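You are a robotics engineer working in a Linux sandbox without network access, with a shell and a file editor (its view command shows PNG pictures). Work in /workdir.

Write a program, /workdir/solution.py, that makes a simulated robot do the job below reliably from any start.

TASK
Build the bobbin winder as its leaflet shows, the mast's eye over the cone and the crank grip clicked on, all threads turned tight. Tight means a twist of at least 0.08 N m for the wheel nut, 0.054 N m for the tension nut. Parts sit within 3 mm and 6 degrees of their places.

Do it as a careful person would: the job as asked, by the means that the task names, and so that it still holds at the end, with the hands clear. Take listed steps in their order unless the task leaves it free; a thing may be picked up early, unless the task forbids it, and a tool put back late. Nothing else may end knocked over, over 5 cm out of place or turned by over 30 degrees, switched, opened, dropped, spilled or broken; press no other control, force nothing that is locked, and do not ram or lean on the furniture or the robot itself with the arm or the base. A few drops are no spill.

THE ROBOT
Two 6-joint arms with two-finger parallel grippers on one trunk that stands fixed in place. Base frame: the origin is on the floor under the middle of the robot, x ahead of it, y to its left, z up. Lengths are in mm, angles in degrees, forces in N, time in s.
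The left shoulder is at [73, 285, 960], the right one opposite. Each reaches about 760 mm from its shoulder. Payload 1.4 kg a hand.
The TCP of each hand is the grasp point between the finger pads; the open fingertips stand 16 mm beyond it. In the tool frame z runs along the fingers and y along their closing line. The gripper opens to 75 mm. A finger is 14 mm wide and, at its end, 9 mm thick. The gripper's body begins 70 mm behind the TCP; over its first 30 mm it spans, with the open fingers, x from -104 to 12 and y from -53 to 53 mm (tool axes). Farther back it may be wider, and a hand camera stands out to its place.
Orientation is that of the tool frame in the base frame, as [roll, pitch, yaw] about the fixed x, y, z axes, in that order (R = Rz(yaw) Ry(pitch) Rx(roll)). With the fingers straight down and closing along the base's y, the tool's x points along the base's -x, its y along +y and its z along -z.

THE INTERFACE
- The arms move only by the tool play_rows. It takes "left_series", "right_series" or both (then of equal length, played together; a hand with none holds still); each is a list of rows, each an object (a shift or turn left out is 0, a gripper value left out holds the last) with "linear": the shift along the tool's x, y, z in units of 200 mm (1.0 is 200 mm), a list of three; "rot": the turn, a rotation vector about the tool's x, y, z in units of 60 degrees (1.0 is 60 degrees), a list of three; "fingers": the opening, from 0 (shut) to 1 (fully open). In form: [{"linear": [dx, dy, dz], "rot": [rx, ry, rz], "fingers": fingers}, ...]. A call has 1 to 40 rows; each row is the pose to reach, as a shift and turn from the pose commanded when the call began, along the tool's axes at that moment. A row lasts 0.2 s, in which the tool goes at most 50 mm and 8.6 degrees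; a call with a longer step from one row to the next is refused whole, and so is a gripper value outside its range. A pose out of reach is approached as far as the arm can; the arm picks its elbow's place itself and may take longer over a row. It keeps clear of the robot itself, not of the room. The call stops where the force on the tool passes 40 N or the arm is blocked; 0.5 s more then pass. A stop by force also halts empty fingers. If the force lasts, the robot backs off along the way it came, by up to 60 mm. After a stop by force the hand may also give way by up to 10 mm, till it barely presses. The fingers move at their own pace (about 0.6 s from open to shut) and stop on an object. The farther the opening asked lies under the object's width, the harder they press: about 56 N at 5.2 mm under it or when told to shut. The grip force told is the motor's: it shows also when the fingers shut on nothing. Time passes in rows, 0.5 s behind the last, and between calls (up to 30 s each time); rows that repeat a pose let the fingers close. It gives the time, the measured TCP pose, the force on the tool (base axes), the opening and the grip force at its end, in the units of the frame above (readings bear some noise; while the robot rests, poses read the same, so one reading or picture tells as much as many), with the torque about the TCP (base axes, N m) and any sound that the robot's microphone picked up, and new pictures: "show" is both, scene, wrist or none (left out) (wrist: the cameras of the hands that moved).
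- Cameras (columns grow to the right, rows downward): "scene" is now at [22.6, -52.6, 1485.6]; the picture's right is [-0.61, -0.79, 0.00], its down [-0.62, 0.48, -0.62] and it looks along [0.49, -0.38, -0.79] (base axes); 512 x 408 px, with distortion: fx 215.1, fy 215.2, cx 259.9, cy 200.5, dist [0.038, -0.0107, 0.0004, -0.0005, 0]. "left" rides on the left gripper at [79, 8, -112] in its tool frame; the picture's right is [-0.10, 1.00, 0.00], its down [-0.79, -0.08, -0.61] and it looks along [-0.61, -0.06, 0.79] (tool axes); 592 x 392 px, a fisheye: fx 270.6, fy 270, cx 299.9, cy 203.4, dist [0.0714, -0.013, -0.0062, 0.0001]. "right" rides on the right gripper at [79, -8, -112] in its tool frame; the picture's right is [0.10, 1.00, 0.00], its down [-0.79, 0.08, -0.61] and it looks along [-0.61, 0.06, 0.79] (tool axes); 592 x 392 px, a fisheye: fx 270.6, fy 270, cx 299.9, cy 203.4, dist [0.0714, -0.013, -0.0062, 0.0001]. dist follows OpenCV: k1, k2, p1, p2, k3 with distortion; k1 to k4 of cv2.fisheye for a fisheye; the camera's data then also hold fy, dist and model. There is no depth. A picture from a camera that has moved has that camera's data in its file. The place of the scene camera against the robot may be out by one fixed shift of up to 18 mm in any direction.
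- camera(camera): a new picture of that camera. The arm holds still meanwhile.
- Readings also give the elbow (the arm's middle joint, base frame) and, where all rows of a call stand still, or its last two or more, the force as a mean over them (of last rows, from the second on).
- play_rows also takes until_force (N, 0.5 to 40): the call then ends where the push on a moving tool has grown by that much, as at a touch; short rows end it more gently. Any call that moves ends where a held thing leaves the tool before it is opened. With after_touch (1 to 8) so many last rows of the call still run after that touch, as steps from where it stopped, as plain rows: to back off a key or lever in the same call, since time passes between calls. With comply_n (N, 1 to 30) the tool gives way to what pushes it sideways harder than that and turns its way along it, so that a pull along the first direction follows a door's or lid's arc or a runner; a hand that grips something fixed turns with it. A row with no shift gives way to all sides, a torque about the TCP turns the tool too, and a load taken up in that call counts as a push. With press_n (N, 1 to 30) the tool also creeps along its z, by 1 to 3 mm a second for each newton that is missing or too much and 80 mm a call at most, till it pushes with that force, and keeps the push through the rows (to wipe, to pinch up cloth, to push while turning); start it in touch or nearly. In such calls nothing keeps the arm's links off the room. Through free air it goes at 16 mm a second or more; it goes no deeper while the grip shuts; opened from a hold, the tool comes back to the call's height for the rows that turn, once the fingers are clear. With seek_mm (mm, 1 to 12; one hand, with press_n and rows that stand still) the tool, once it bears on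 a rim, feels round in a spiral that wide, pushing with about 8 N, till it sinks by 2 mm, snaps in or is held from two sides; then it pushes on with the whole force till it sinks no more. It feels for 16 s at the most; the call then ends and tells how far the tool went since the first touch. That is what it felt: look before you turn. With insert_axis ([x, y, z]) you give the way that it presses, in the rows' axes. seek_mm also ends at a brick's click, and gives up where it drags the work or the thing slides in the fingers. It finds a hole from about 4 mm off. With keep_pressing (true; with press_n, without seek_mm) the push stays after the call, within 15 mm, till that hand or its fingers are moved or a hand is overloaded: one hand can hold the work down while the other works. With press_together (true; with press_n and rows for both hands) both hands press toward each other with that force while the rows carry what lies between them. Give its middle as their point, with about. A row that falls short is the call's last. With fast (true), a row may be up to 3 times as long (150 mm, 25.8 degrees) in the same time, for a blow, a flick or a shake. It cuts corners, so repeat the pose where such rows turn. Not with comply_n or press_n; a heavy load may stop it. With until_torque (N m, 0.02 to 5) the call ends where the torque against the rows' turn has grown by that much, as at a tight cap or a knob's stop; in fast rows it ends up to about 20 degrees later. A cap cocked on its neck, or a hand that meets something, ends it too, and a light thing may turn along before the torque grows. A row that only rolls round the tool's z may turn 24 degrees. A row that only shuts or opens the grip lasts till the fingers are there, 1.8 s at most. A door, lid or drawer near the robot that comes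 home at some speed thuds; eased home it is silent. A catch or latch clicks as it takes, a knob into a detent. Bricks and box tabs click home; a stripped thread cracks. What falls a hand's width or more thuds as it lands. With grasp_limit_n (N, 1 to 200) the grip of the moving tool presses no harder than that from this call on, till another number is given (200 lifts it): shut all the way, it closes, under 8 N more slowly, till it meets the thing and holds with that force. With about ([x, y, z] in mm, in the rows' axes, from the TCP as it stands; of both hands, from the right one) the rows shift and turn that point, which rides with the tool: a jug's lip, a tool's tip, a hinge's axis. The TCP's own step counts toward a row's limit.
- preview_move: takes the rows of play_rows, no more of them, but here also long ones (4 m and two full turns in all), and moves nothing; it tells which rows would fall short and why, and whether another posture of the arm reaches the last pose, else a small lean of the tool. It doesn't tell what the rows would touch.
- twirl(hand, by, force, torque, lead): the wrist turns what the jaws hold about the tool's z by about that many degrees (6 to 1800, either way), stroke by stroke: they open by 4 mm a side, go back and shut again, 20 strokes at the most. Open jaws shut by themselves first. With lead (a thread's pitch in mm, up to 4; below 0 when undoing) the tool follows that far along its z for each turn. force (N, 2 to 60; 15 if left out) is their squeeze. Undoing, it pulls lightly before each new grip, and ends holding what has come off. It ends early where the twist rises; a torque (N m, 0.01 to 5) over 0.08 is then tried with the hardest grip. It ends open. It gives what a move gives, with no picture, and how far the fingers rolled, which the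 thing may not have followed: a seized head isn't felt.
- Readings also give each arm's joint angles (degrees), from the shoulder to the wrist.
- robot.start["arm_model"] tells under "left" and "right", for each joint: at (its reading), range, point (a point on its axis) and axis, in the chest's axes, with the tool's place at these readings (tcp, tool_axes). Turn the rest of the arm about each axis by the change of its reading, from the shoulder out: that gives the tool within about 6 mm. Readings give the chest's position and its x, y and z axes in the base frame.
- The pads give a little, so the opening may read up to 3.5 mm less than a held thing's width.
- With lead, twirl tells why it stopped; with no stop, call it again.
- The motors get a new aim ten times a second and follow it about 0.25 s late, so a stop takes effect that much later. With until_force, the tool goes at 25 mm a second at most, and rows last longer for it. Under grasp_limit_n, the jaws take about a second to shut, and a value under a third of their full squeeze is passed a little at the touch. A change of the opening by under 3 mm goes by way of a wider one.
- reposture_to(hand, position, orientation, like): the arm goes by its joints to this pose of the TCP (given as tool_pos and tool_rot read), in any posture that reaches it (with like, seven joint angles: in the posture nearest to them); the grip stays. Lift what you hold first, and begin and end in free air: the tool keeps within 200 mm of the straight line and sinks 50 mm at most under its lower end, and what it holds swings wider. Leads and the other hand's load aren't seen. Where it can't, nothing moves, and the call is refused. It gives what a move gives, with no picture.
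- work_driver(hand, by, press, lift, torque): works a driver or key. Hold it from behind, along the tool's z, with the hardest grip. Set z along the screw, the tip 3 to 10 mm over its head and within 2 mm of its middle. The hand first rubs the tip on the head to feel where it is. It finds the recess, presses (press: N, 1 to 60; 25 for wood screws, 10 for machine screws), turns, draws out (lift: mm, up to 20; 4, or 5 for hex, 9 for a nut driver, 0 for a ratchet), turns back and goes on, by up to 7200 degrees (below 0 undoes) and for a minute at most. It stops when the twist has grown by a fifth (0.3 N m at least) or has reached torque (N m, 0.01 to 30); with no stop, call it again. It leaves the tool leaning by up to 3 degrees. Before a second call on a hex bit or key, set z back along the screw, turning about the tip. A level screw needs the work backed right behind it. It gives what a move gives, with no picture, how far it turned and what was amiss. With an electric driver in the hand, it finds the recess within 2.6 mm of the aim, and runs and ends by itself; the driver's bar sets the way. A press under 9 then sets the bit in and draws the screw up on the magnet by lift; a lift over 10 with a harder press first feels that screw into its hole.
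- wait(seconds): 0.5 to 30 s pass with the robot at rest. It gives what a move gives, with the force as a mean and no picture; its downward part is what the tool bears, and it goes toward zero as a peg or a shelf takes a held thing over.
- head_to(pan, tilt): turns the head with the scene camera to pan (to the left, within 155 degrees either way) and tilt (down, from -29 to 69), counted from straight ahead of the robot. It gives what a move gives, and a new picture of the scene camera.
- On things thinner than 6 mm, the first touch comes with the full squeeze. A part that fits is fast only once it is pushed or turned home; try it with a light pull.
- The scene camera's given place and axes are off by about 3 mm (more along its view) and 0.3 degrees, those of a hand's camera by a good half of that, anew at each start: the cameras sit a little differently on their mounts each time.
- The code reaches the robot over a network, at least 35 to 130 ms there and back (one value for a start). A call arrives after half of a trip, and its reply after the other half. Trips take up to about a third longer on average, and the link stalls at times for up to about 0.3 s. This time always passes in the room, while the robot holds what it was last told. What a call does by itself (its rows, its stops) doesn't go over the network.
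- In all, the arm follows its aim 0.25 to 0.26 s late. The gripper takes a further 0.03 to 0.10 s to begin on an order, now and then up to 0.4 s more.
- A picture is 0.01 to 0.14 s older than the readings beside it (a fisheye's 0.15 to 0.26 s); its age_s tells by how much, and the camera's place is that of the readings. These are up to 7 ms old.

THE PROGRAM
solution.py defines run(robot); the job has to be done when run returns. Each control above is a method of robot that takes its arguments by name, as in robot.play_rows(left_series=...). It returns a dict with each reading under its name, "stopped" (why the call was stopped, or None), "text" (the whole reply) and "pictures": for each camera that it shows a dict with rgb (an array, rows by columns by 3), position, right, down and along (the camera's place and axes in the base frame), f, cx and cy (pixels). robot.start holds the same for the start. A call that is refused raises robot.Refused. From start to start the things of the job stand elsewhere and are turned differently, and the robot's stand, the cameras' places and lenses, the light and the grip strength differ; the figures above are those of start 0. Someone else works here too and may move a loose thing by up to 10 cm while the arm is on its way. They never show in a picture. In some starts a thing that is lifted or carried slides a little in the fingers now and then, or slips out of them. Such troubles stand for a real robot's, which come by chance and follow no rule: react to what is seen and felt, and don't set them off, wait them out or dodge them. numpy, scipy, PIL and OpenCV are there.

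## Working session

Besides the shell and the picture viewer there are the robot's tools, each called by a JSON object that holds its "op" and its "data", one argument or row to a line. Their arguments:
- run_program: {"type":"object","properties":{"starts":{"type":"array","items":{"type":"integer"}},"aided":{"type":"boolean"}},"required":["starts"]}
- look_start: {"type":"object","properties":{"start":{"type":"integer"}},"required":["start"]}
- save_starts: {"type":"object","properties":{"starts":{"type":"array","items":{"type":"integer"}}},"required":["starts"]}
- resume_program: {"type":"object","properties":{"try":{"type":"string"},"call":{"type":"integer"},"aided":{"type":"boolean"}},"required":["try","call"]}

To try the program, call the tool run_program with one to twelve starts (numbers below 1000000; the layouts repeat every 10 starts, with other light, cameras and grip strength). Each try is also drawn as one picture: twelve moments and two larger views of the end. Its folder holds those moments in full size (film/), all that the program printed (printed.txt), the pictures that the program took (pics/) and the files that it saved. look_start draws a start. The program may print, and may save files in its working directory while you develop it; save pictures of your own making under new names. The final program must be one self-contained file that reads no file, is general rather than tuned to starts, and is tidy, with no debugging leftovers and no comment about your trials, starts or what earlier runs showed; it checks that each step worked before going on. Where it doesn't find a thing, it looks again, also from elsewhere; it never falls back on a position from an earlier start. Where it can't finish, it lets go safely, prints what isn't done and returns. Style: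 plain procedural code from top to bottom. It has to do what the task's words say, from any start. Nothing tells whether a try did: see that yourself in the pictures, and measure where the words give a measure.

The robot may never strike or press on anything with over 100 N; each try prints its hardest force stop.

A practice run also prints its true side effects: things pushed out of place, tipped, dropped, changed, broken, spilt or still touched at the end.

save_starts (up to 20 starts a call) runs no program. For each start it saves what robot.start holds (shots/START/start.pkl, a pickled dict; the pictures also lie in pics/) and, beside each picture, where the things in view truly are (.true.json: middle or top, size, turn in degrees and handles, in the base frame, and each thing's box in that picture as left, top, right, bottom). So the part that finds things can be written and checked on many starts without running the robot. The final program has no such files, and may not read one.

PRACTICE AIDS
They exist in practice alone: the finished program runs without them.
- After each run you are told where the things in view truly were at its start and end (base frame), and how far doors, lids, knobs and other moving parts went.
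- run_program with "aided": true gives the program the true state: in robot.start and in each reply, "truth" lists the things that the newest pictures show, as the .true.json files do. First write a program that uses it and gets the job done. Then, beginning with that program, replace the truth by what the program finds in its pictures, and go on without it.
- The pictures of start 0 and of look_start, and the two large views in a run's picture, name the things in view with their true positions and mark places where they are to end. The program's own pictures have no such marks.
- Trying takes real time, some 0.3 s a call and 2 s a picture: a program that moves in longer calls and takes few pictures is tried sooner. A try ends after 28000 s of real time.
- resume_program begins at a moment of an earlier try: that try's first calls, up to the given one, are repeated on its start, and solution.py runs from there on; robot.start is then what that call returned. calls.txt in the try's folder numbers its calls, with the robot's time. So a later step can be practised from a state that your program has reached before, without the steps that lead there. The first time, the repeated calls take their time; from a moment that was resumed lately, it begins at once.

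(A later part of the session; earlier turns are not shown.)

View /workdir/out/a.png

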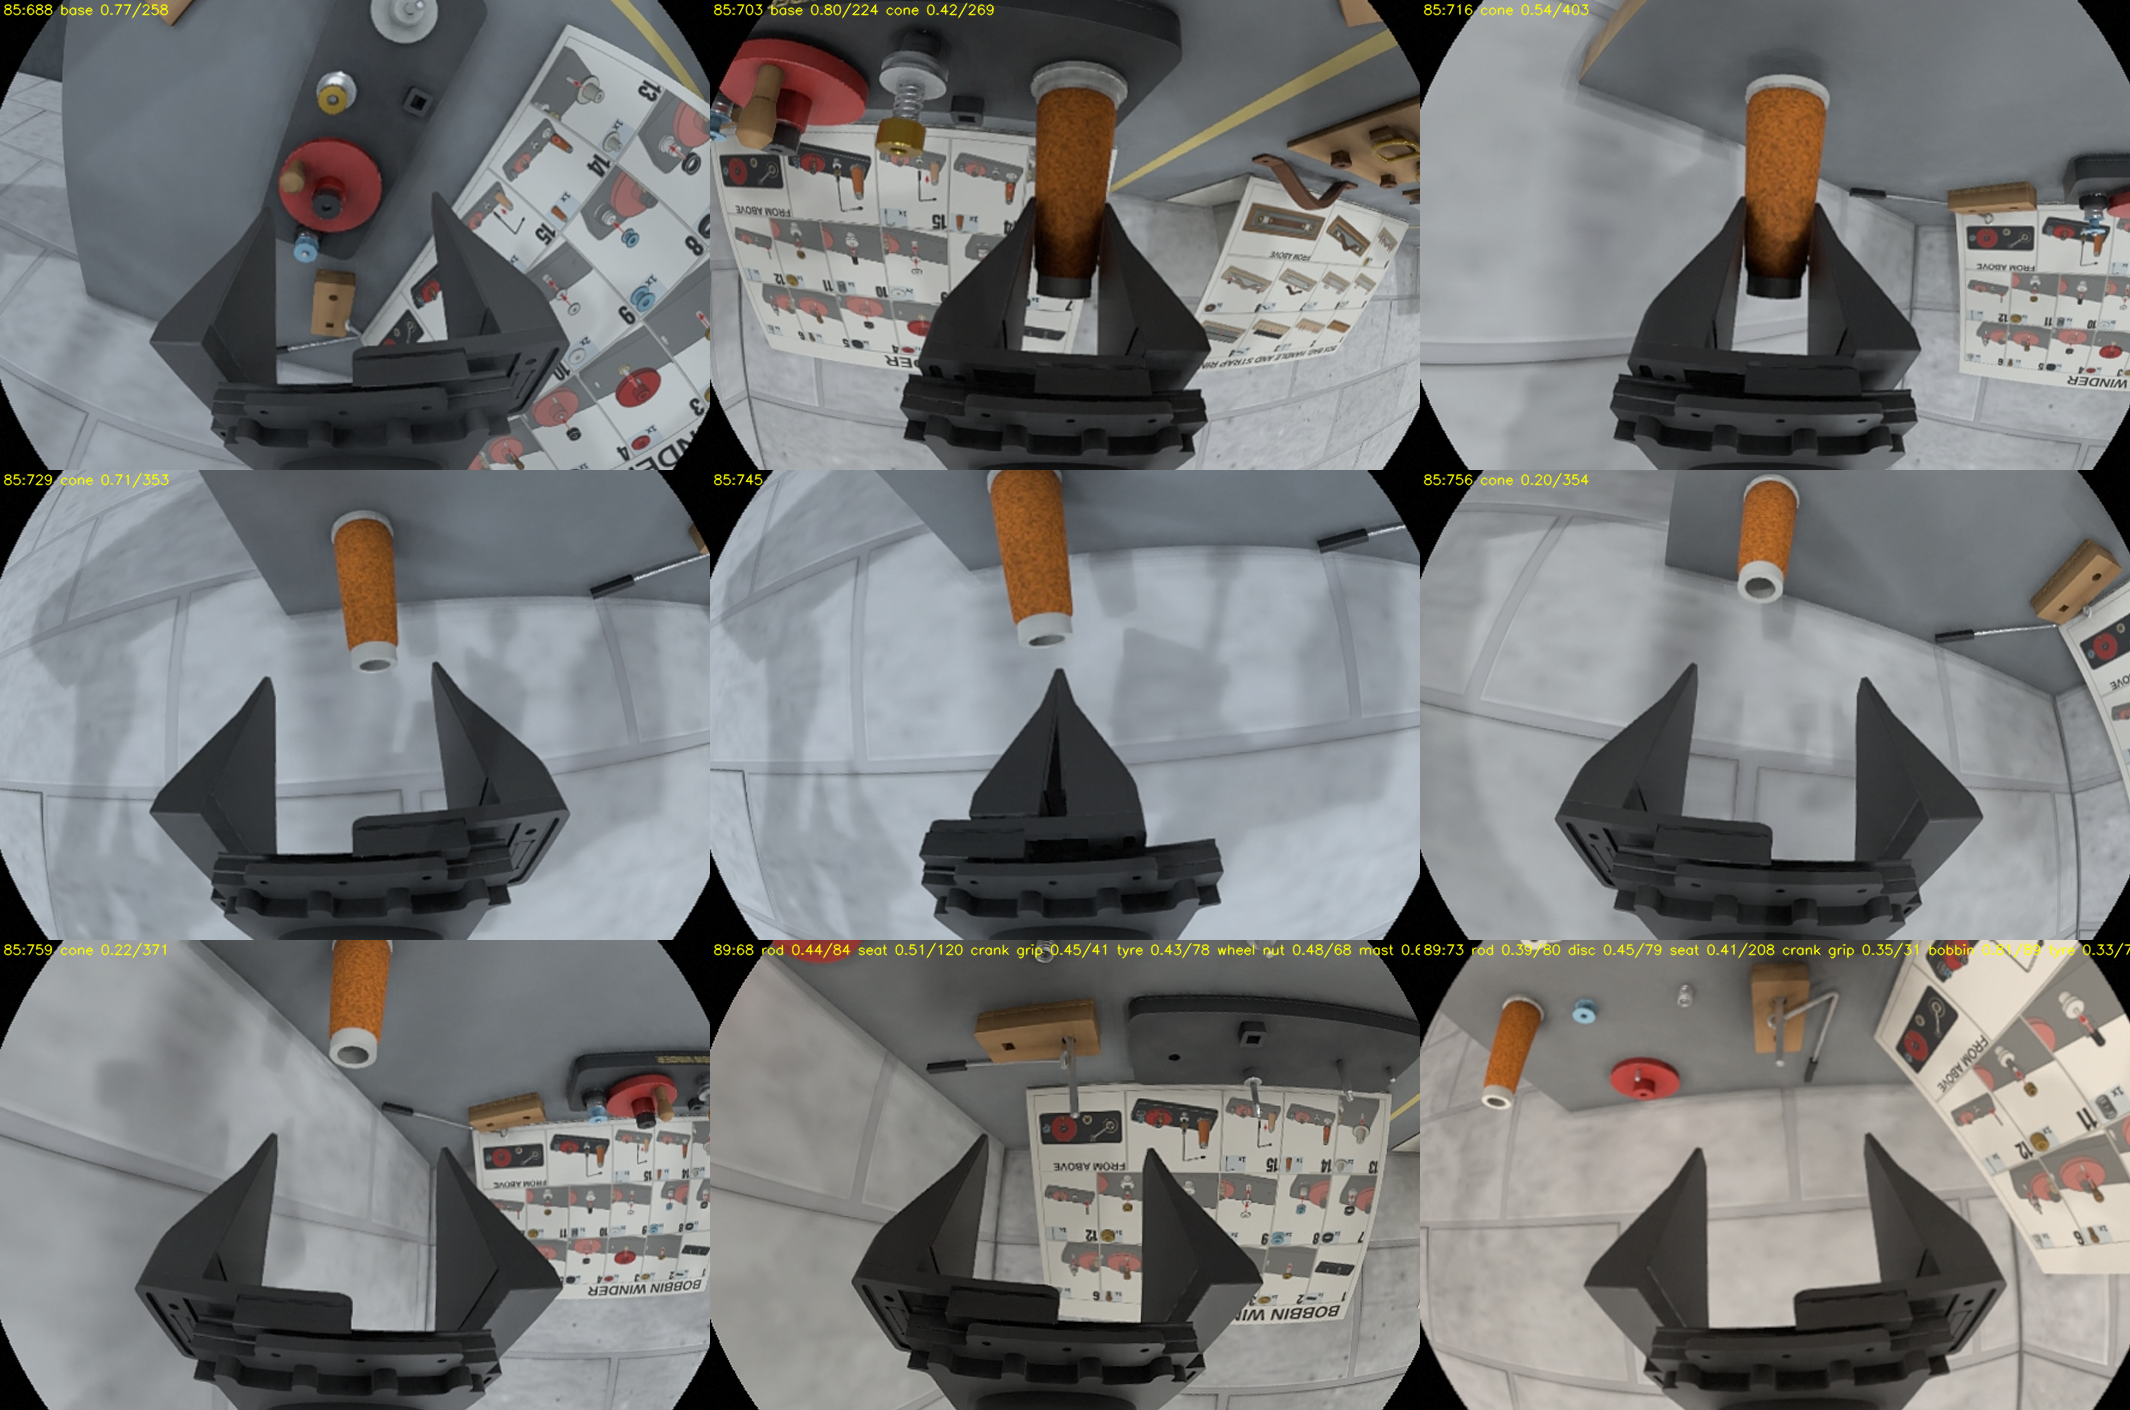

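```bash
cd /workdir; cat dev/slips.py; python dev/slips.py 027 2>&1 | cut -c1-170 | head -130
```

```text
import re,glob,sys,numpy as np
rows=[]
for f in sorted(glob.glob(f'/workdir/runs/{sys.argv[1]}*/log.txt')):
    kind=None;first=False
    for l in open(f):
        m=re.search(r' pick (.*?) (left|right) tilt (-?\d+)',l)
        if m and 'see' not in l: kind=m[1];tilt=int(m[3]);first=True
        if 'picked' in l: pk=l
        if ' near ' in l and first:
            first=False
            v=[np.array(x.split(),float) for x in re.findall(r'\[([-\d. e]+)\]',l)[1:]]
            if len(v)<3: continue
            e=v[1][:3]-v[0]
            rows.append((f.split('/')[-2][-2:],l.split()[0][1:],kind,tilt,e.round(1),v[1][3],v[2],'SLID' in l))
for k in dict.fromkeys(r[2] for r in rows):
    print(k,' | '.join(f'{r[0]} t{r[3]} e{np.linalg.norm(r[4][:2]):.1f}/{r[4][2]:.1f} a{r[5]:.0f} s{np.linalg.norm(r[6]):.1f}{"S" if r[7] else ""}' for r in rows if r[2]==k))
washer 81 t20 e1.2/-0.8 a0 s1.2 | 82 t25 e2.7/-0.6 a1 s0.4 | 83 t25 e0.8/1.1 a1 s0.4 | 84 t25 e0.8/-0.2 a0 s0.8 | 85 t25 e1.6/-1.3 a0 s0.8 | 86 t20 e0.9/-0.8 a0 s0.2 | 87
wheel 81 t25 e1.3/0.4 a1 s0.9 | 82 t50 e1.8/-0.9 a1 s0.4 | 83 t15 e0.5/-0.6 a1 s0.2 | 84 t35 e0.7/-0.8 a1 s0.5 | 85 t35 e1.7/-0.9 a2 s1.0 | 86 t30 e1.8/-0.5 a0 s0.6 | 87 
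wheel nut 81 t15 e0.7/0.1 a1 s0.7 | 82 t15 e0.8/0.0 a1 s0.1 | 83 t5 e0.5/0.5 a1 s0.6 | 84 t30 e1.4/-0.4 a1 s1.5 | 85 t10 e0.3/0.9 a1 s1.7 | 86 t5 e1.3/1.2 a0 s0.0 | 87 t2
crank grip 81 t0 e0.2/0.4 a1 s1.0 | 82 t15 e0.9/0.8 a0 s0.6 | 83 t15 e0.9/1.1 a0 s0.9 | 84 t30 e1.2/0.3 a0 s0.4 | 85 t15 e1.1/0.4 a0 s1.4 | 86 t15 e0.9/1.0 a0 s0.6 | 87 t
spindle 81 t25 e3.6/1.3 a0 s0.7 | 82 t25 e1.6/-1.9 a1 s2.3 | 83 t-10 e0.2/3.6 a0 s0.5 | 84 t30 e1.7/0.9 a0 s0.6 | 85 t20 e2.4/1.4 a1 s0.5 | 86 t20 e1.2/0.5 a1 s0.6 | 87 t
tyre 81 t25 e2.4/1.4 a0 s0.6 | 82 t20 e2.2/1.8 a0 s0.9 | 83 t-10 e1.9/3.1 a3 s1.0 | 84 t30 e0.8/1.2 a0 s0.5 | 85 t20 e1.6/1.4 a0 s0.8 | 86 t10 e2.7/2.6 a1 s0.1 | 87 t25 e
bobbin 81 t-30 e0.6/-0.2 a0 s0.7 | 82 t10 e1.1/0.1 a0 s0.6 | 83 t-5 e1.8/-0.9 a0 s0.3 | 84 t30 e3.5/-0.6 a13 s0.2 | 85 t45 e0.6/-0.6 a1 s1.3 | 86 t5 e0.9/0.2 a1 s0.1 | 87
disc 81 t15 e1.1/-1.0 a1 s0.8 | 81 t20 e1.7/-1.4 a0 s0.3 | 82 t20 e1.1/-0.7 a0 s0.6 | 82 t20 e1.5/-1.3 a1 s1.3 | 83 t15 e2.0/-0.9 a0 s0.2 | 83 t20 e1.7/-0.7 a0 s0.6 | 84 
spring 81 t15 e0.5/0.0 a0 s1.3 | 82 t20 e1.3/1.6 a0 s0.1 | 83 t-30 e0.9/2.5 a0 s0.3 | 84 t50 e5.4/0.6 a0 s0.6 | 85 t20 e0.4/0.4 a0 s1.4 | 86 t30 e6.0/1.0 a0 s1.3 | 87 t30
tension nut 81 t5 e0.2/1.6 a0 s0.7 | 82 t35 e0.4/0.0 a1 s0.4 | 83 t-15 e0.6/0.7 a1 s0.4 | 84 t45 e1.4/-0.3 a0 s0.1 | 85 t-5 e1.2/-0.4 a1 s0.4 | 87 t30 e2.5/1.4 a0 s0.8 | 
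rod 81 t45 e0.4/-0.6 a1 s0.4 | 82 t50 e1.3/4.0 a1 s0.4 | 83 t5 e0.4/0.3 a1 s2.0 | 84 t50 e1.1/-2.2 a1 s1.5 | 85 t40 e3.3/0.3 a1 s0.2 | 87 t26 e0.9/-0.5 a1 s2.6
seat 81 t40 e1.1/0.9 a2 s0.8 | 82 t35 e1.9/0.2 a0 s0.9 | 83 t10 e1.0/0.1 a0 s0.4 | 84 t10 e0.8/0.1 a2 s0.5 | 85 t-10 e1.0/-0.6 a1 s0.6 | 87 t10 e1.0/-0.5 a1 s0.4
cone 81 t40 e0.4/0.3 a2 s1.4 | 82 t55 e5.6/-0.7 a1 s1.1 | 83 t36 e5.3/0.1 a0 s0.3 | 84 t60 e2.0/-0.9 a0 s0.9 | 85 t50 e6.5/0.2 a1 s1.0 | 85 t50 e0.6/1.2 a2 s0.7 | 87 t15 
mast 81 t-32 e1.0/-0.4 a1 s0.6 | 82 t-32 e1.3/-2.2 a1 s1.8 | 83 t-32 e4.1/-1.2 a1 s1.5 | 84 t43 e1.6/1.7 a1 s1.7 | 87 t43 e4.8/0.1 a1 s1.0 | 87 t50 e2.3/-0.2 a1 s1.4
```

```bash
cd /workdir; ls; wc -l src/*; ls dev; ls runs | tail -15
```

```text
__pycache__
dev
out
pics
runs
shots
solution.py
src
start0
    97 src/a_geometry.py
    78 src/b_kit.py
   432 src/c_arm.py
   315 src/d_see.py
   249 src/e_room.py
   291 src/f_find.py
   200 src/g_plan.py
   637 src/h_handle.py
  2299 total
__pycache__
aid.py
aims.py
base0.py
bias.py
build.sh
cal1.py
cal2.py
cal3.py
cal4.py
calls.py
closeups.py
common.py
conefit.py
cones.py
conetest.py
conetest2.py
crop.py
crops.py
data.py
dimbase.py
dimfit.py
dims.py
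dims2.py
dims3.py
dims4.py
exp1.py
exp10.py
exp11.py
exp2.py
exp3.py
exp4.py
exp5.py
exp6.py
exp7.py
exp8.py
exp9.py
findtest.py
fing.py
fing2.py
fing3.py
fits.py
fric.py
fric2.py
fric3.py
heldmast.py
hist.py
hook.py
joints.py
jplot.py
kin.py
l2.sh
lag.py
layouts.py
leaf.py
lg.sh
lib0.py
maps.py
masts.py
masttest.py
mock.py
mont.py
moves.py
old_handle.py
parts0.py
pics.py
plantest.py
put.py
qs.py
reach.py
resid.py
resid2.py
rodtest.py
room0.py
seattest.py
show5.py
show5b.py
showfit.py
showparts.py
showtag.py
slips.py
sub.py
topview.py
tr.py
vis.py
zoom.py
025_start72
025_start74
025_start76
025_start78
026_start0
027_start80
027_start81
027_start82
027_start83
027_start84
027_start85
027_start86
027_start87
027_start88
027_start89
```

```bash
cd /workdir; cat src/a_geometry* src/b_kit*
```

```text
"""Builds the bobbin winder in the order of its leaflet.

The head camera finds the bench and the winder's base. The hand cameras find the parts by fitting
their outlines, and the same fits calibrate the soft arms. Lengths are in mm; poses are 4 x 4
matrices in the robot's base frame.
"""
from types import SimpleNamespace as Record

import cv2
import numpy as np
from numpy.linalg import inv, norm
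from scipy.spatial.transform import Rotation

HANDS = ("left", "right")
TABLE = 740.0
UP = np.array([0.0, 0.0, 1.0])

job = Record()      # all that is known about the robot, the room and the parts during a run


# ------------------------------------------------------------------ geometry

def unit(v):
    return v / np.maximum(norm(v, axis=-1, keepdims=True), 1e-9)


def pose(rotation=np.eye(3), place=(0, 0, 0)):
    rotation, place = np.asarray(rotation, float), np.asarray(place, float)
    T = np.zeros(np.broadcast_shapes(rotation.shape[:-2], place.shape[:-1]) + (4, 4))
    T[..., :3, :3], T[..., :3, 3], T[..., 3, 3] = rotation, place, 1
    return T


def shift(x, y, z):
    return pose(place=np.stack(np.broadcast_arrays(x, y, z), -1))


def turn(axis, degrees):
    """The pose of a turn about the x, y or z axis."""
    angle = np.radians(degrees)
    i, j = {"x": (1, 2), "y": (2, 0), "z": (0, 1)}[axis]
    T = np.tile(np.eye(4), np.shape(angle) + (1, 1))
    T[..., i, i] = T[..., j, j] = np.cos(angle)
    T[..., j, i], T[..., i, j] = np.sin(angle), -np.sin(angle)
    return T


def motion(step):
    """The pose of six numbers: a rotation vector in degrees and a shift."""
    step = np.asarray(step, float)
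    return pose(Rotation.from_rotvec(step[..., :3], degrees=True).as_matrix(), step[..., 3:])


def step_of(T):
    """The six numbers of a pose; the inverse of motion."""
    return np.concatenate([Rotation.from_matrix(T[..., :3, :3]).as_rotvec(degrees=True), T[..., :3, 3]], -1)


def apply(T, points):
    return np.asarray(points, float) @ np.swapaxes(T[..., :3, :3], -1, -2) + (
        T[..., None, :3, 3] if T.ndim > 2 else T[:3, 3])


def heading(v):
    return np.degrees(np.arctan2(v[..., 1], v[..., 0]))


def lean(T):
    """The angle between a pose's z axis and the vertical."""
    return np.degrees(np.arccos(np.clip(T[..., 2, 2], -1, 1)))


def wrap(degrees):
    return (degrees + 180) % 360 - 180


def aligned(a, b):
    """The shortest turn that takes direction a to direction b."""
    axis = np.cross(unit(a), unit(b))
    return motion(np.r_[unit(axis) * np.degrees(np.arctan2(norm(axis), unit(a) @ unit(b))), 0, 0, 0])


def solid(profile, bore=0.0, at=np.eye(4), half=(0, 0)):
    """A turned body from (radius, height) pairs; with half, a slab with corners of that radius."""
    profile = np.array(profile, float)
    return Record(r=profile[:, 0], z=profile[:, 1], bore=bore, T=at, half=np.array(half, float))


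def box(low, high):
    middle, half = np.add(low, high) / 2, np.subtract(high, low) / 2
    return solid([(0.1, low[2]), (0.1, high[2])], at=shift(middle[0], middle[1], 0), half=half[:2])


def bar(start, end, radius):
    along = np.subtract(end, start, dtype=float)
    return solid([(radius, 0), (radius, norm(along))], at=shift(*start) @ aligned(UP, along))


# ------------------------------------------------------------------ the kit

# Places on the winder's base, in its own frame.
PLATE = 20.0
AXLE, PIN, POST, HOLE, SOCKET = (52.0, 0.0), (108.2, 0.0), (-25.0, -25.0), (-95.0, -5.0), (-40.0, 33.0)
AXLE_TOP, PIN_TOP, POST_TOP, COLLAR_TOP, SOCKET_TOP = 57.0, 33.0, 64.2, 31.8, 30.0
CRANK, CRANK_TOP = (32.0, 0.0), 23.1       # the crank pin, on the wheel
MAST_FOOT, MAST_TOP, MAST_EYE = 44.0, 155.5, np.subtract(HOLE, SOCKET)
STAND = 13.0        # the height of the board's stands


def ring(radius, height, bore):
    return [solid([(radius, 0.7), (radius, height)], bore)]


SHAPES = {
    "base": [solid([(12.4, 2.4), (12.4, PLATE)], half=(117.6, 37.6)),
             solid([(4.65, PLATE - 0.02), (4.65, PLATE + 0.02)], 4.6, shift(*HOLE, 0)),
             solid([(8, PLATE), (8, COLLAR_TOP), (2.8, COLLAR_TOP), (2.8, POST_TOP - 0.6), (2.2, POST_TOP)], at=shift(*POST, 0)),
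             solid([(4, PLATE), (4, 51), (3, 51), (3, AXLE_TOP - 0.6), (2.4, AXLE_TOP)], at=shift(*AXLE, 0)),
             solid([(2.9, PLATE), (2.9, PIN_TOP)], at=shift(*PIN, 0)),
             solid([(2, PLATE), (2, SOCKET_TOP)], at=shift(*SOCKET, 0), half=(6.7, 6.7)),
             solid([(0.2, SOCKET_TOP - 0.02), (0.2, SOCKET_TOP + 0.02)], 0.1, shift(*SOCKET, 0), half=(4.4, 4.4))],
    "board": [solid([(0.1, 0.5), (0.1, 6)], half=(90, 25))] + [box((x - 6, -6, 6), (x + 6, 6, STAND)) for x in (-60, 0, 60)],
    "block": [solid([(0.1, 0.5), (0.1, 22)], half=(46, 22))],
    "washer": ring(10.7, 5, 4.5),
    "wheel": [solid([(41.7, 1), (41.7, 9.9), (12.9, 9.9), (12.9, 26)], 4.2),
              solid([(2.45, 9.9), (2.45, CRANK_TOP)], at=shift(*CRANK, 0))],
    "wheel nut": ring(10.9, 11, 3.3),
    "crank grip": [solid([(5.9, 0.4), (5.9, 12), (8.3, 21.9), (8.4, 29.8), (4.9, 34)])],
    "spindle": [solid([(12.5, 0), (12.5, 2.5), (8.9, 2.5), (8.9, 22.4), (2.7, 22.4), (2.7, 37)])],
    "tyre": ring(13.5, 9, 9.5),
    "bobbin": [solid([(10.1, 0.7), (10.1, 1.4), (4.5, 1.4), (4.5, 11.3), (10.1, 11.3), (10.1, 12)], 3.1)],
    "disc": [solid([(6, 0), (13.2, 2.8), (13.2, 3.7), (6, 5)], 3.1)],
    "spring": ring(5.4, 16, 4.0),
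    "tension nut": ring(8.7, 10, 3.5),
    "rod": [solid([(4.4, 0), (4.4, 13), (3, 13), (3, 85)])],
    "seat": [solid([(22.9, 0.6), (22.9, 3.1), (11.3, 3.1), (9.5, 28)], 3.2)],
    "cone": [solid([(20.1, 0), (18.4, 5.5), (18.5, 5.5), (17.55, 30), (15.4, 60), (13.75, 83.7), (12.45, 86.2), (12.35, 86.2), (12.35, 95)], 8.2)],
    "mast": [box((-4, -4, 0), (4, 4, MAST_FOOT)), bar((0, 0, MAST_FOOT), (0, 0, MAST_TOP), 2),
             bar((0, 0, MAST_TOP), (*0.9 * MAST_EYE, MAST_TOP), 2), solid([(7, -1.6), (7, 1.6)], 3.8, shift(*MAST_EYE, MAST_TOP))],
}

# Colours, as logarithms: how much lighter (0 for any lightness), redder and yellower than the table.
WOOD, BRASS, STEEL, BLACK = (0, 0.29, 0.37), (0, 0.25, 0.84), (0.25, 0, 0), (-0.65, 0, 0)
LOOKS = {"board": WOOD, "block": WOOD, "washer": BRASS, "wheel": (0, 1.02, 0.07), "wheel nut": BLACK, "crank grip": WOOD,
         "spindle": STEEL, "tyre": BLACK, "bobbin": (0, -0.26, -0.12), "disc": (0.4, 0.02, 0.01), "spring": STEEL,
         "tension nut": BRASS, "rod": (0, 0.05, 0.03), "seat": (0.4, 0.01, 0.05), "cone": (0, 0.62, 0.81), "mast": (0, 0, 0)}


WEIGHTS = {"wheel": 0.6, "spindle": 0.5, "mast": 0.35, "rod": 0.2, "cone": 0.25}      # N; the other parts weigh little


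def placed(shape, T):
    return [Record(**{**vars(s), "T": T @ s.T}) for s in shape]


def step(kind, host, at, mouth, rest, top=None, twist=0.0):
    """A step of the leaflet: on its host, the part enters at the height mouth and comes to rest; top is the host's highest point there."""
    return Record(kind=kind, host=host, at=at, mouth=mouth, rest=rest, top=top or mouth, twist=twist)


STEPS = [step("washer", "base", AXLE, AXLE_TOP, PLATE),
         step("wheel", "base", AXLE, AXLE_TOP, 25.0),
         step("wheel nut", "base", AXLE, AXLE_TOP, 51.0, twist=0.08),
         step("crank grip", "wheel", CRANK, CRANK_TOP, 10.0),
         step("spindle", "base", PIN, PIN_TOP, PLATE),
         step("tyre", "spindle", (0, 0), 22.4, 4.0, top=37.0),
         step("bobbin", "spindle", (0, 0), 37.0, 22.4),
         step("disc", "base", POST, POST_TOP, 32.0),
         step("disc", "base", POST, POST_TOP, 37.0),
         step("spring", "base", POST, POST_TOP, 42.0),
         step("tension nut", "base", POST, POST_TOP, 58.0, twist=0.054),
         step("rod", "base", HOLE, PLATE, 6.0),
         step("seat", "rod", (0, 0), 85.0, 14.0),
         step("cone", "rod", (0, 0), 85.0, 18.0),
         step("mast", "base", SOCKET, SOCKET_TOP, 6.0)]
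```

```bash
cd /workdir; cat src/c_arm*
```

```text
# ------------------------------------------------------------------ the arms

# Joints, in degrees: azimuth, shoulder, elbow, wrist pitch, wrist yaw and roll.
JOINT_LOW = np.array([-120, -80, 28, -84, -83, -113.0])
JOINT_HIGH = np.array([120, 110, 160, 84, 83, 113.0])
UPPER_ARM, FOREARM, FOREARM_CRANK, WRIST = 264.0, 252.24, 13.76, 74.0
FLANGE_TO_TCP = shift(-44, 0, -166.3) @ turn("y", 180)
SAG = np.array([0, 0.25, -0.14, 0.3, 1.1, 0])       # degrees per 100 mm of the hand's lever

# An arm's faults: offsets of its six joints, the turn and shift of its camera, the lean of its foot.
USUAL_FAULT = np.array([0, -1.7, 1.5, -1.4, 0, 0, 0, 0, 0, 0, 0, 0, 0, -0.5])
FAULT_SPREAD = np.array([0.9, 1.2, 0.9, 1.5, 1.8, 2.2, 0.25, 0.25, 0.25, 1.6, 1.6, 2.2, 0.8, 1.0])
AS_READ = np.zeros(14)


def other(hand):
    return HANDS[hand == "left"]


def shoulder(hand):
    return np.array([60.0, 300.0 if hand == "left" else -300.0, 960.0])


def root(hand, fault):
    fault = job.arms[hand].fault if fault is None else fault
    return shift(*shoulder(hand)) @ turn("x", fault[..., 12]) @ turn("y", fault[..., 13])


def links(hand, q, fault=None):
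    """The frames of the six joints and, last, of the tool."""
    q = np.moveaxis(np.asarray(q, float), -1, 0)
    frames = [root(hand, fault) @ turn("z", q[0])]
    for offset, axis, angle in (((20, 0, 0), "y", q[1]), ((0, 0, UPPER_ARM), "y", q[2] - 90),
                                ((245, 0, 60), "y", q[3] - 90), ((0, 0, -WRIST), "x", q[4]), ((0, 0, 0), "z", q[5])):
        frames.append(frames[-1] @ shift(*offset) @ turn(axis, angle))
    return frames + [frames[-1] @ FLANGE_TO_TCP]


def tool_at(hand, q, fault=None):
    return links(hand, q, fault)[-1]


def joints_for(hand, T, fault=None):
    """The angles of the links that put the tool at T, or stretch toward it."""
    flange = inv(root(hand, fault)) @ T @ inv(FLANGE_TO_TCP)
    centre = flange[..., :3, 3]
    azimuth = heading(centre)
    M = turn("z", -azimuth) @ flange
    pitch = np.arctan2(M[..., 0, 2], M[..., 2, 2])
    out = np.hypot(centre[..., 0], centre[..., 1]) + WRIST * np.sin(pitch) - 20
    high = centre[..., 2] + WRIST * np.cos(pitch)
    bend = np.arccos(np.clip((out ** 2 + high ** 2 - UPPER_ARM ** 2 - FOREARM ** 2) / (2 * UPPER_ARM * FOREARM), -1, 1))
    upper = np.degrees(np.arctan2(out, high) - np.arctan2(FOREARM * np.sin(bend), UPPER_ARM + FOREARM * np.cos(bend)))
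    elbow = np.degrees(bend) + FOREARM_CRANK
    return np.stack([azimuth, upper, elbow, np.degrees(pitch) - upper - elbow + 180,
                     -np.degrees(np.arcsin(np.clip(M[..., 1, 2], -1, 1))), heading(M[..., 1, 1::-1])], -1)


def jacobian(hand, q, point):
    """How far a point of the tool moves for one degree of each joint (6 x 3)."""
    frames = links(hand, q)
    place = (frames[-1] @ np.r_[point, 1])[..., :3]
    return np.radians(np.stack([np.cross(F[..., :3, axis], place - F[..., :3, 3])
                                for F, axis in zip(frames, (2, 1, 1, 1, 0, 2))], -2))


def levers(hand, q):
    """The lever of the hand's weight about each joint, in units of 100 mm."""
    return -np.degrees(jacobian(hand, q, (-44, 0, -130))[..., 2]) / 100


def bend(hand, q, play=0.0, fault=None):
    """How far the links truly lie from the joint readings."""
    fault = job.arms[hand].fault if fault is None else fault
    return fault[..., :6] + SAG * levers(hand, q) + np.r_[play, 0, 0, 0, 0, 0]


def tool(hand):
    """Where the tool truly is."""
    arm = job.arms[hand]
    return tool_at(hand, arm.q + bend(hand, arm.q, arm.play))


def room_in_joints(hand, q):
    """Degrees from these true joints to the nearest limit; negative where the pose is out of reach. A stretched elbow gains little."""
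    q = q - job.arms[hand].fault[:6]
    return np.minimum((q - JOINT_LOW) * (1, 1, 0.4, 1, 1, 1), JOINT_HIGH - q).min(-1)


def within_reach(q):
    """The nearest joints inside their limits; the shoulder and the wrist make up for an elbow that can't stretch so far."""
    stretch = np.maximum(JOINT_LOW[2] + 0.5 - q[..., 2:3], 0)
    return np.clip(q + stretch * (0, -0.5, 1, -0.5, 0, 0), JOINT_LOW + 0.3, JOINT_HIGH - 0.3)


def pointing(yaw, tilt):
    """The tool's orientation with the fingers down, tilted forward toward the direction yaw."""
    return turn("z", yaw) @ turn("y", 180 - np.asarray(tilt))


# ------------------------------------------------------------------ keeping clear

# Balls that fill the hand: x, y, z and radius in the tool frame; a finger's y counts from its pad.
FINGER_BALLS = np.array([(x, r, z, r) for z, r, xs in (
    (11.5, 4.5, (2.5, -2.5)), (5, 4.5, (2.5, -2.5)), (-1, 4.5, (2.5, -6, -14, -22, -30.5)), (-10, 4.5, (2.5, -8, -19, -30)),
    (-21, 7.5, (0.5, -15, -31, -46.5)), (-43, 11, (-2, -25, -48, -72)), (-58, 13, (-3, -31, -60, -88))) for x in xs])
FINGER_STEPS = [(-34, 3), (-52, -15), (-80, -35), (-97, -48)]      # x and z of the corners that stand out behind a fingertip
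HAND_BALLS = np.array([(x, y, -86, 18) for x in (-89, -61, -33, -4) for y in (-38, -13, 13, 38)]
                      + [(-44, 0, -122, 48), (-44, 0, -166, 45), (25, 0, -130, 12), (55, 0, -126, 14), (87, 0, -120, 26)])


def part_balls(shape):
    balls = []
    for s in shape:
        z = np.linspace(s.z[0], s.z[-1], int((s.z[-1] - s.z[0]) / 8) + 2)
        r = np.interp(z, s.z, s.r) + s.half.max()
        for height, radius in zip(z, r):
            angles = np.radians(np.arange(0, 360, 30 if radius > 15 else 90 if radius > 6 else 360))
            ball = min(radius, 6)
            rim = (radius - ball) * np.column_stack([np.cos(angles), np.sin(angles), 0 * angles]) + height * UP
            balls.append(np.column_stack([apply(s.T, rim), np.full(len(rim), ball)]))
    return np.vstack(balls)


def hand_balls(width, load=None):
    """The balls of a hand at this opening, with a load (shape, pose in the hand) if given."""
    finger = FINGER_BALLS + [0, width / 2, 0, 0]
    balls = [finger, finger * [1, -1, 1, 1], HAND_BALLS]
    return np.vstack(balls + ([part_balls(placed(*load))] if load else []))


def arm_balls(hand, q, in_hand):
    """Middles (pose, ball, 3) and radii of the balls that fill an arm at these true joints."""
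    frames = links(hand, q)
    elbow, wrist = frames[2][..., None, :3, 3], frames[3][..., None, :3, 3]
    forearm = elbow + np.linspace(0, 1, 6)[:, None] * (wrist - elbow)
    motor = apply(frames[3], [(50, 0, -WRIST)])
    return (np.concatenate([apply(frames[-1], in_hand[:, :3]), forearm, motor], -2),
            np.r_[in_hand[:, 3], np.full(6, 55), 48])


def load_of(hand):
    part = job.arms[hand].holds
    return (part.shape, part.in_hand) if part else None


def slabs_of(solids):
    """Rounded slabs (inverse pose, half sides, corner radius, half height, padding) that fill these padded solids."""
    return [(inv(s.T @ shift(0, 0, (s.z[i] + s.z[i + 1]) / 2)), s.half, max(s.r[i:i + 2]), (s.z[i + 1] - s.z[i]) / 2, pad)
            for s, pad in solids for i in range(len(s.z) - 1) if s.z[i + 1] - s.z[i] > 0.5]


def obstacles(hand=None, skip=(), room=True, parked=False):
    """The slabs of the room, the things that aren't held or skipped and, given a hand, the other arm."""
    solids = job.room + job.unknown if room else []
    for thing in job.things:
        if thing.T is not None and not any(thing is t for t in list(skip) + [arm.holds for arm in job.arms.values()]):
            solids += [(s, 0.0) for s in placed(thing.shape, thing.T)]
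    slabs = slabs_of(solids)
    if hand:
        hand = other(hand)
        middles, radii = arm_balls(hand, joints_for(hand, parking(hand) if parked else tool(hand)), hand_balls(75))
        slabs += [(shift(*-m), np.zeros(2), 0, 0, r + (12 if r > 15 else 3)) for m, r in zip(middles, radii)]
    return slabs


def clearance(middles, radii, slabs, enough=40.0):
    """For each pose and each slab, the least gap between the pose's balls and that slab, up to enough."""
    flat, count = middles.reshape(-1, 3), len(radii)
    gaps, radii = np.full((len(slabs), len(flat) // count), enough), np.resize(radii, len(flat))
    low, high = (flat - radii[:, None]).min(0) - enough, (flat + radii[:, None]).max(0) + enough
    for least, (back, half, corner, tall, pad) in zip(gaps, slabs):
        centre = -back[:3, 3] @ back[:3, :3]
        extent = abs(back[:3, :3].T) @ np.r_[half + corner, tall] + pad
        if np.any(centre - extent > high) or np.any(centre + extent < low):
            continue
        near = np.flatnonzero(abs(flat[:, 2] - centre[2]) < extent[2] + radii + enough)
        local = abs(apply(back, flat[near]))
        side = local[:, :2] - half
        out = np.hypot(*np.maximum(side, 0).T) + np.minimum(np.maximum(*side.T), 0) - corner
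        over = local[:, 2] - tall
        gap = np.hypot(np.maximum(out, 0), np.maximum(over, 0)) + np.minimum(np.maximum(out, over), 0)
        np.minimum.at(least, near // count, gap - pad - radii[near])
    return gaps.T.reshape(middles.shape[:-2] + (len(slabs),))


def gaps_at(hand, tools, width, slabs, load=None):
    """The arm's gaps to the slabs at each of these tool poses; -99 where it can't reach."""
    q = joints_for(hand, tools)
    reached = room_in_joints(hand, q) > 0
    gaps = np.full(reached.shape + (len(slabs),), -99.0)
    if reached.any():
        gaps[reached] = clearance(*arm_balls(hand, q[reached], hand_balls(width, load)), slabs)
    return gaps


def find_path(hand, goal, width):
    """True joints from here to goal, through as few free points as it takes, or None."""
    start, slabs = joints_for(hand, tool(hand)), obstacles(hand)
    balls = hand_balls(max(width, job.arms[hand].width), load_of(hand))
    ends, radii = arm_balls(hand, np.array([start, goal]), balls)
    end_gaps = clearance(ends, radii, slabs)

    def free(a, b, margin):
        middles, _ = arm_balls(hand, np.linspace(a, b, int(abs(b - a).max() / 1.5) + 2), balls)
        away = norm(middles[:, None, 0] - ends[:, 0], axis=-1)[..., None]
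        return np.all(clearance(middles, radii, slabs) > np.minimum((end_gaps + margin / 180 * away).min(1) - 2, margin))

    if free(start, goal, 22):
        return [start, goal]
    for count, margin, raised in ((1, 22, False), (2, 22, True), (2, 22, False), (2, 12, True), (2, 12, False), (3, 8, False)):
        share = np.sort(job.rng.uniform(0, 1, (150, count, 1)), 1)
        scatter = job.rng.uniform(0.3, 1.6, (150, 1, 1)) * job.rng.normal([0, -12, 3, 0, 0, 0], [7, 10, 12, 14, 7, 12], (150, count, 6))
        ways = start + share * (goal - start) + scatter
        if raised:
            ways = joints_for(hand, pose(place=job.rng.normal([-15, 0, 90], [35, 35, 40], (150, 2, 3))) @ tool_at(hand, [start, goal]))
        ways = np.clip(ways, JOINT_LOW + 5, JOINT_HIGH - 5)
        ways = ways[clearance(*arm_balls(hand, ways, balls), slabs).min((1, 2)) > margin]
        paths = sorted(([start, *way, goal] for way in ways), key=lambda p: norm(np.diff(p, axis=0), axis=1).sum())
        for path in paths[:40]:
            if all(free(a, b, margin) for a, b in zip(path, path[1:])):
                return path
    return None


# ------------------------------------------------------------------ moving

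FRICTION = np.array([0.23, 0.36, 0.28, 0.22, 0.22, 0.2])       # degrees by which a link trails its aim
DROOP = np.array([0, 0, -0.1, 0, 0, 0])
STIFFNESS = np.array([1.4, 1.4, 1.4, 0.175, 0.175, 0.175])      # N m per degree
BACKLASH = 0.11


class Trouble(Exception):
    """A step did not go as planned."""


def reading(reply, hand):
    return pose(Rotation.from_euler("xyz", reply[hand + "_tool_rot"], degrees=True).as_matrix(), reply[hand + "_tool_pos"])


def note_aim(hand, T):
    """Notes that the robot's commanded pose has become T."""
    arm = job.arms[hand]
    arm.aim, arm.goal, arm.led, arm.way = T, tool(hand), arm.q, np.zeros(6)


def note_readings(reply):
    for hand, arm in job.arms.items():
        q = joints_for(hand, reading(reply, hand), AS_READ)
        if arm.q is not None:
            arm.play = np.clip(arm.play - (q - arm.q)[0], -BACKLASH, BACKLASH)
        arm.q, arm.width = q, reply[hand + "_grip_width"]
        if arm.aim is None or reply.get("stopped"):
            note_aim(hand, reading(reply, hand))
    job.heard += [line for line in reply["text"].splitlines() if line.startswith("heard")]
    job.reply = reply
    return reply


def call(control, **arguments):
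    try:
        return note_readings(getattr(job.robot, control)(**arguments))
    except job.robot.Refused as refusal:
        raise Trouble(f"{control} was refused: {refusal}") from refusal


def take_over(hand):
    """Commands the pose that the arm has reached. Rows count from the commanded pose, and a stop leaves that only roughly known."""
    reply = job.reply
    try:
        call("reposture_to", hand=hand, position=reply[hand + "_tool_pos"], orientation=reply[hand + "_tool_rot"],
             like=reply[hand + "_joint angles"])
    except Trouble:
        return
    note_aim(hand, reading(reply, hand))


def play(hand, aims, width=None, **options):
    """Plays one row for each set of joint aims; steps that are too long for a row are split."""
    arm, poses = job.arms[hand], []
    for T in tool_at(hand, within_reach(np.array(aims)), AS_READ):
        last = poses[-1] if poses else arm.aim
        step = step_of(inv(last) @ T)
        count = int(max(norm(step[:3]) / 8, norm(step[3:]) / 46)) + 1
        poses += [last @ motion(step * (i + 1) / count) for i in range(count)]
    for first in range(0, len(poses), 40):
        steps = step_of(inv(arm.aim) @ np.array(poses[first:first + 40]))
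        rows = [{"linear": (s[3:] / 200).tolist(), "rot": (s[:3] / 60).tolist()} for s in steps]
        if width is not None:
            for row in rows:
                row["fingers"] = float(np.clip(width / 75, 0, 1))
        arm.aim = poses[first:first + 40][-1]
        reply = call("play_rows", **{hand + "_series": rows}, **options)
        if "out of reach" in reply["text"] and not reply["stopped"]:
            note_aim(hand, reading(reply, hand))
            take_over(hand)
            reply = {**reply, "stopped": "a pose was out of reach"}
        if reply["stopped"]:
            break
    return reply


def yielding(hand, q, point, forces):
    """The degrees by which the joints give way to a force on a point of the tool."""
    return np.sum(np.degrees(jacobian(hand, q, point)) * forces[..., None, :], -1) / 1000 / STIFFNESS


def force_through(hand, true, width=None, **options):
    """Aims at these joints in turn, ahead of their friction, whatever the tool meets; it presses about 0.5 N per mm."""
    arm, aims = job.arms[hand], []
    carried = yielding(hand, true, arm.holds.in_hand[:3, 3], WEIGHTS.get(arm.holds.kind, 0.05) * UP) if arm.holds else 0 * true
    for q, extra in zip(true - bend(hand, true - bend(hand, true)), carried):
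        arm.way, arm.led = np.clip(arm.way + (q - arm.led) / 0.06, -1, 1), q
        aims.append(q + extra + DROOP + FRICTION * arm.way)
    arm.goal = tool_at(hand, true[-1])
    return play(hand, [*aims, aims[-1]], width, **options)


def follow(hand, true, width=None):
    """Leads the links through these angles in free air."""
    arm = job.arms[hand]
    reply = force_through(hand, true, width)
    if reply["stopped"]:
        raise Trouble(f"the {hand} arm was stopped: {reply['stopped']}")
    if norm((tool(hand) - arm.goal)[:3, 3]) > 14:
        take_over(hand)
        raise Trouble(f"something holds the {hand} arm back")


def line(hand, start, end, step):
    """Joints along the straight way between two tool poses, about step mm apart."""
    turning, moving = step_of(inv(start) @ end)[:3], end[:3, 3] - start[:3, 3]
    count = int(max(norm(moving) / step, norm(turning) / (0.25 * step + 1))) + 1
    share = np.arange(1, count + 1)[:, None] / count
    true = joints_for(hand, pose(place=share * moving) @ start @ motion(share * np.r_[turning, 0, 0, 0]))
    if not np.all(room_in_joints(hand, true) > -2.5):
        raise Trouble(f"the {hand} arm can't reach that far")
    return true


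def slide(hand, T, step=12.0, width=None):
    follow(hand, line(hand, tool(hand), T, step), width)


def way_down(hand, T, rise):
    """Joints that come straight down to T from rise mm above it, after each has taken up its friction."""
    true = joints_for(hand, shift(0, 0, np.linspace(rise, 0, int(rise / 1.5) + 2)) @ T)
    swerve = np.maximum(0.4 - abs(true[2] - true[0]), 0) * np.sign(true[-1] - true[0] + 0.01)
    true[:2] -= [swerve, swerve / 2]
    return np.vstack([line(hand, tool(hand), shift(0, 0, rise - 1) @ T, 8), true[:1], true])


def arrive(hand, T, within=1.3):
    aim = T
    for _ in range(3):
        follow(hand, way_down(hand, aim, 6))
        miss = (T - tool(hand))[:3, 3]
        if norm(miss) < within:
            return
        aim = shift(*np.clip(0.8 * miss, -1.5, 1.5)) @ aim


def press(hand, T, step=2.5):
    return force_through(hand, line(hand, job.arms[hand].goal, T, step))


def loaded(hand, tools, point, forces):
    """Joints to aim at, so that a point of the tool pushes with these forces when the tool is at these poses."""
    q = joints_for(hand, tools)
    return q + yielding(hand, q, point, forces)


def push_down(hand, point, newtons):
    return force_through(hand, loaded(hand, tool(hand), point, -newtons * np.minimum(np.linspace(0.15, 1.3, 9), 1)[:, None] * UP))


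def land(hand, T, point, newtons):
    """Comes down on the pose T, in which this point of the tool should touch something, and presses straight down."""
    near = way_down(hand, shift(0, 0, 1.5) @ T, 4)
    force_through(hand, np.vstack([near, near[[-1, -1]], loaded(hand, T, point, -newtons * np.array([0.3, 0.6, 1, 1, 1])[:, None] * UP)]))


def relax(hand):
    """Stops pressing."""
    arm = job.arms[hand]
    arm.goal, arm.led, arm.way = tool(hand), arm.q, np.zeros(6)
    play(hand, [arm.q + DROOP] * 2)


def travel(hand, T, width=None):
    """Takes the tool to T on a free way."""
    if not is_parked(other(hand)) and not np.allclose(T, parking(hand)):
        travel(other(hand), parking(other(hand)))
    take_over(hand)
    goal = joints_for(hand, T)
    path = find_path(hand, goal, width or 0) if room_in_joints(hand, goal) > -1.5 else None
    if path is None:
        raise Trouble(f"no free way for the {hand} arm")
    rows = []
    for a, b in zip(path, path[1:]):
        tools = tool_at(hand, np.linspace(a, b, 9))
        steps = step_of(inv(tools[:-1]) @ tools[1:])
        count = int(max(norm(steps[:, :3], axis=1).sum() / 5.5, norm(steps[:, 3:], axis=1).sum() / 26)) + 2
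        share = np.arange(1, count + 1) / count
        rows.append(a + (share - 0.09 * np.sin(2 * np.pi * share))[:, None] * (b - a))
    follow(hand, np.vstack(rows), width)


def grip(hand, width, force=200.0):
    """Sets the opening; the arm holds still."""
    rows = [{"fingers": float(np.clip(width / 75, 0, 1))}] * 2
    return call("play_rows", **{hand + "_series": rows}, grasp_limit_n=float(force))


def has_hold(hand):
    return job.arms[hand].width > 0.9


def parking(hand):
    return shift(*shoulder(hand) + [170, 0, 50]) @ pointing(0, 12)


def is_parked(hand):
    return norm(tool(hand)[:3, 3] - parking(hand)[:3, 3]) < 25


def park(hand):
    if not is_parked(hand):
        travel(hand, parking(hand))
```

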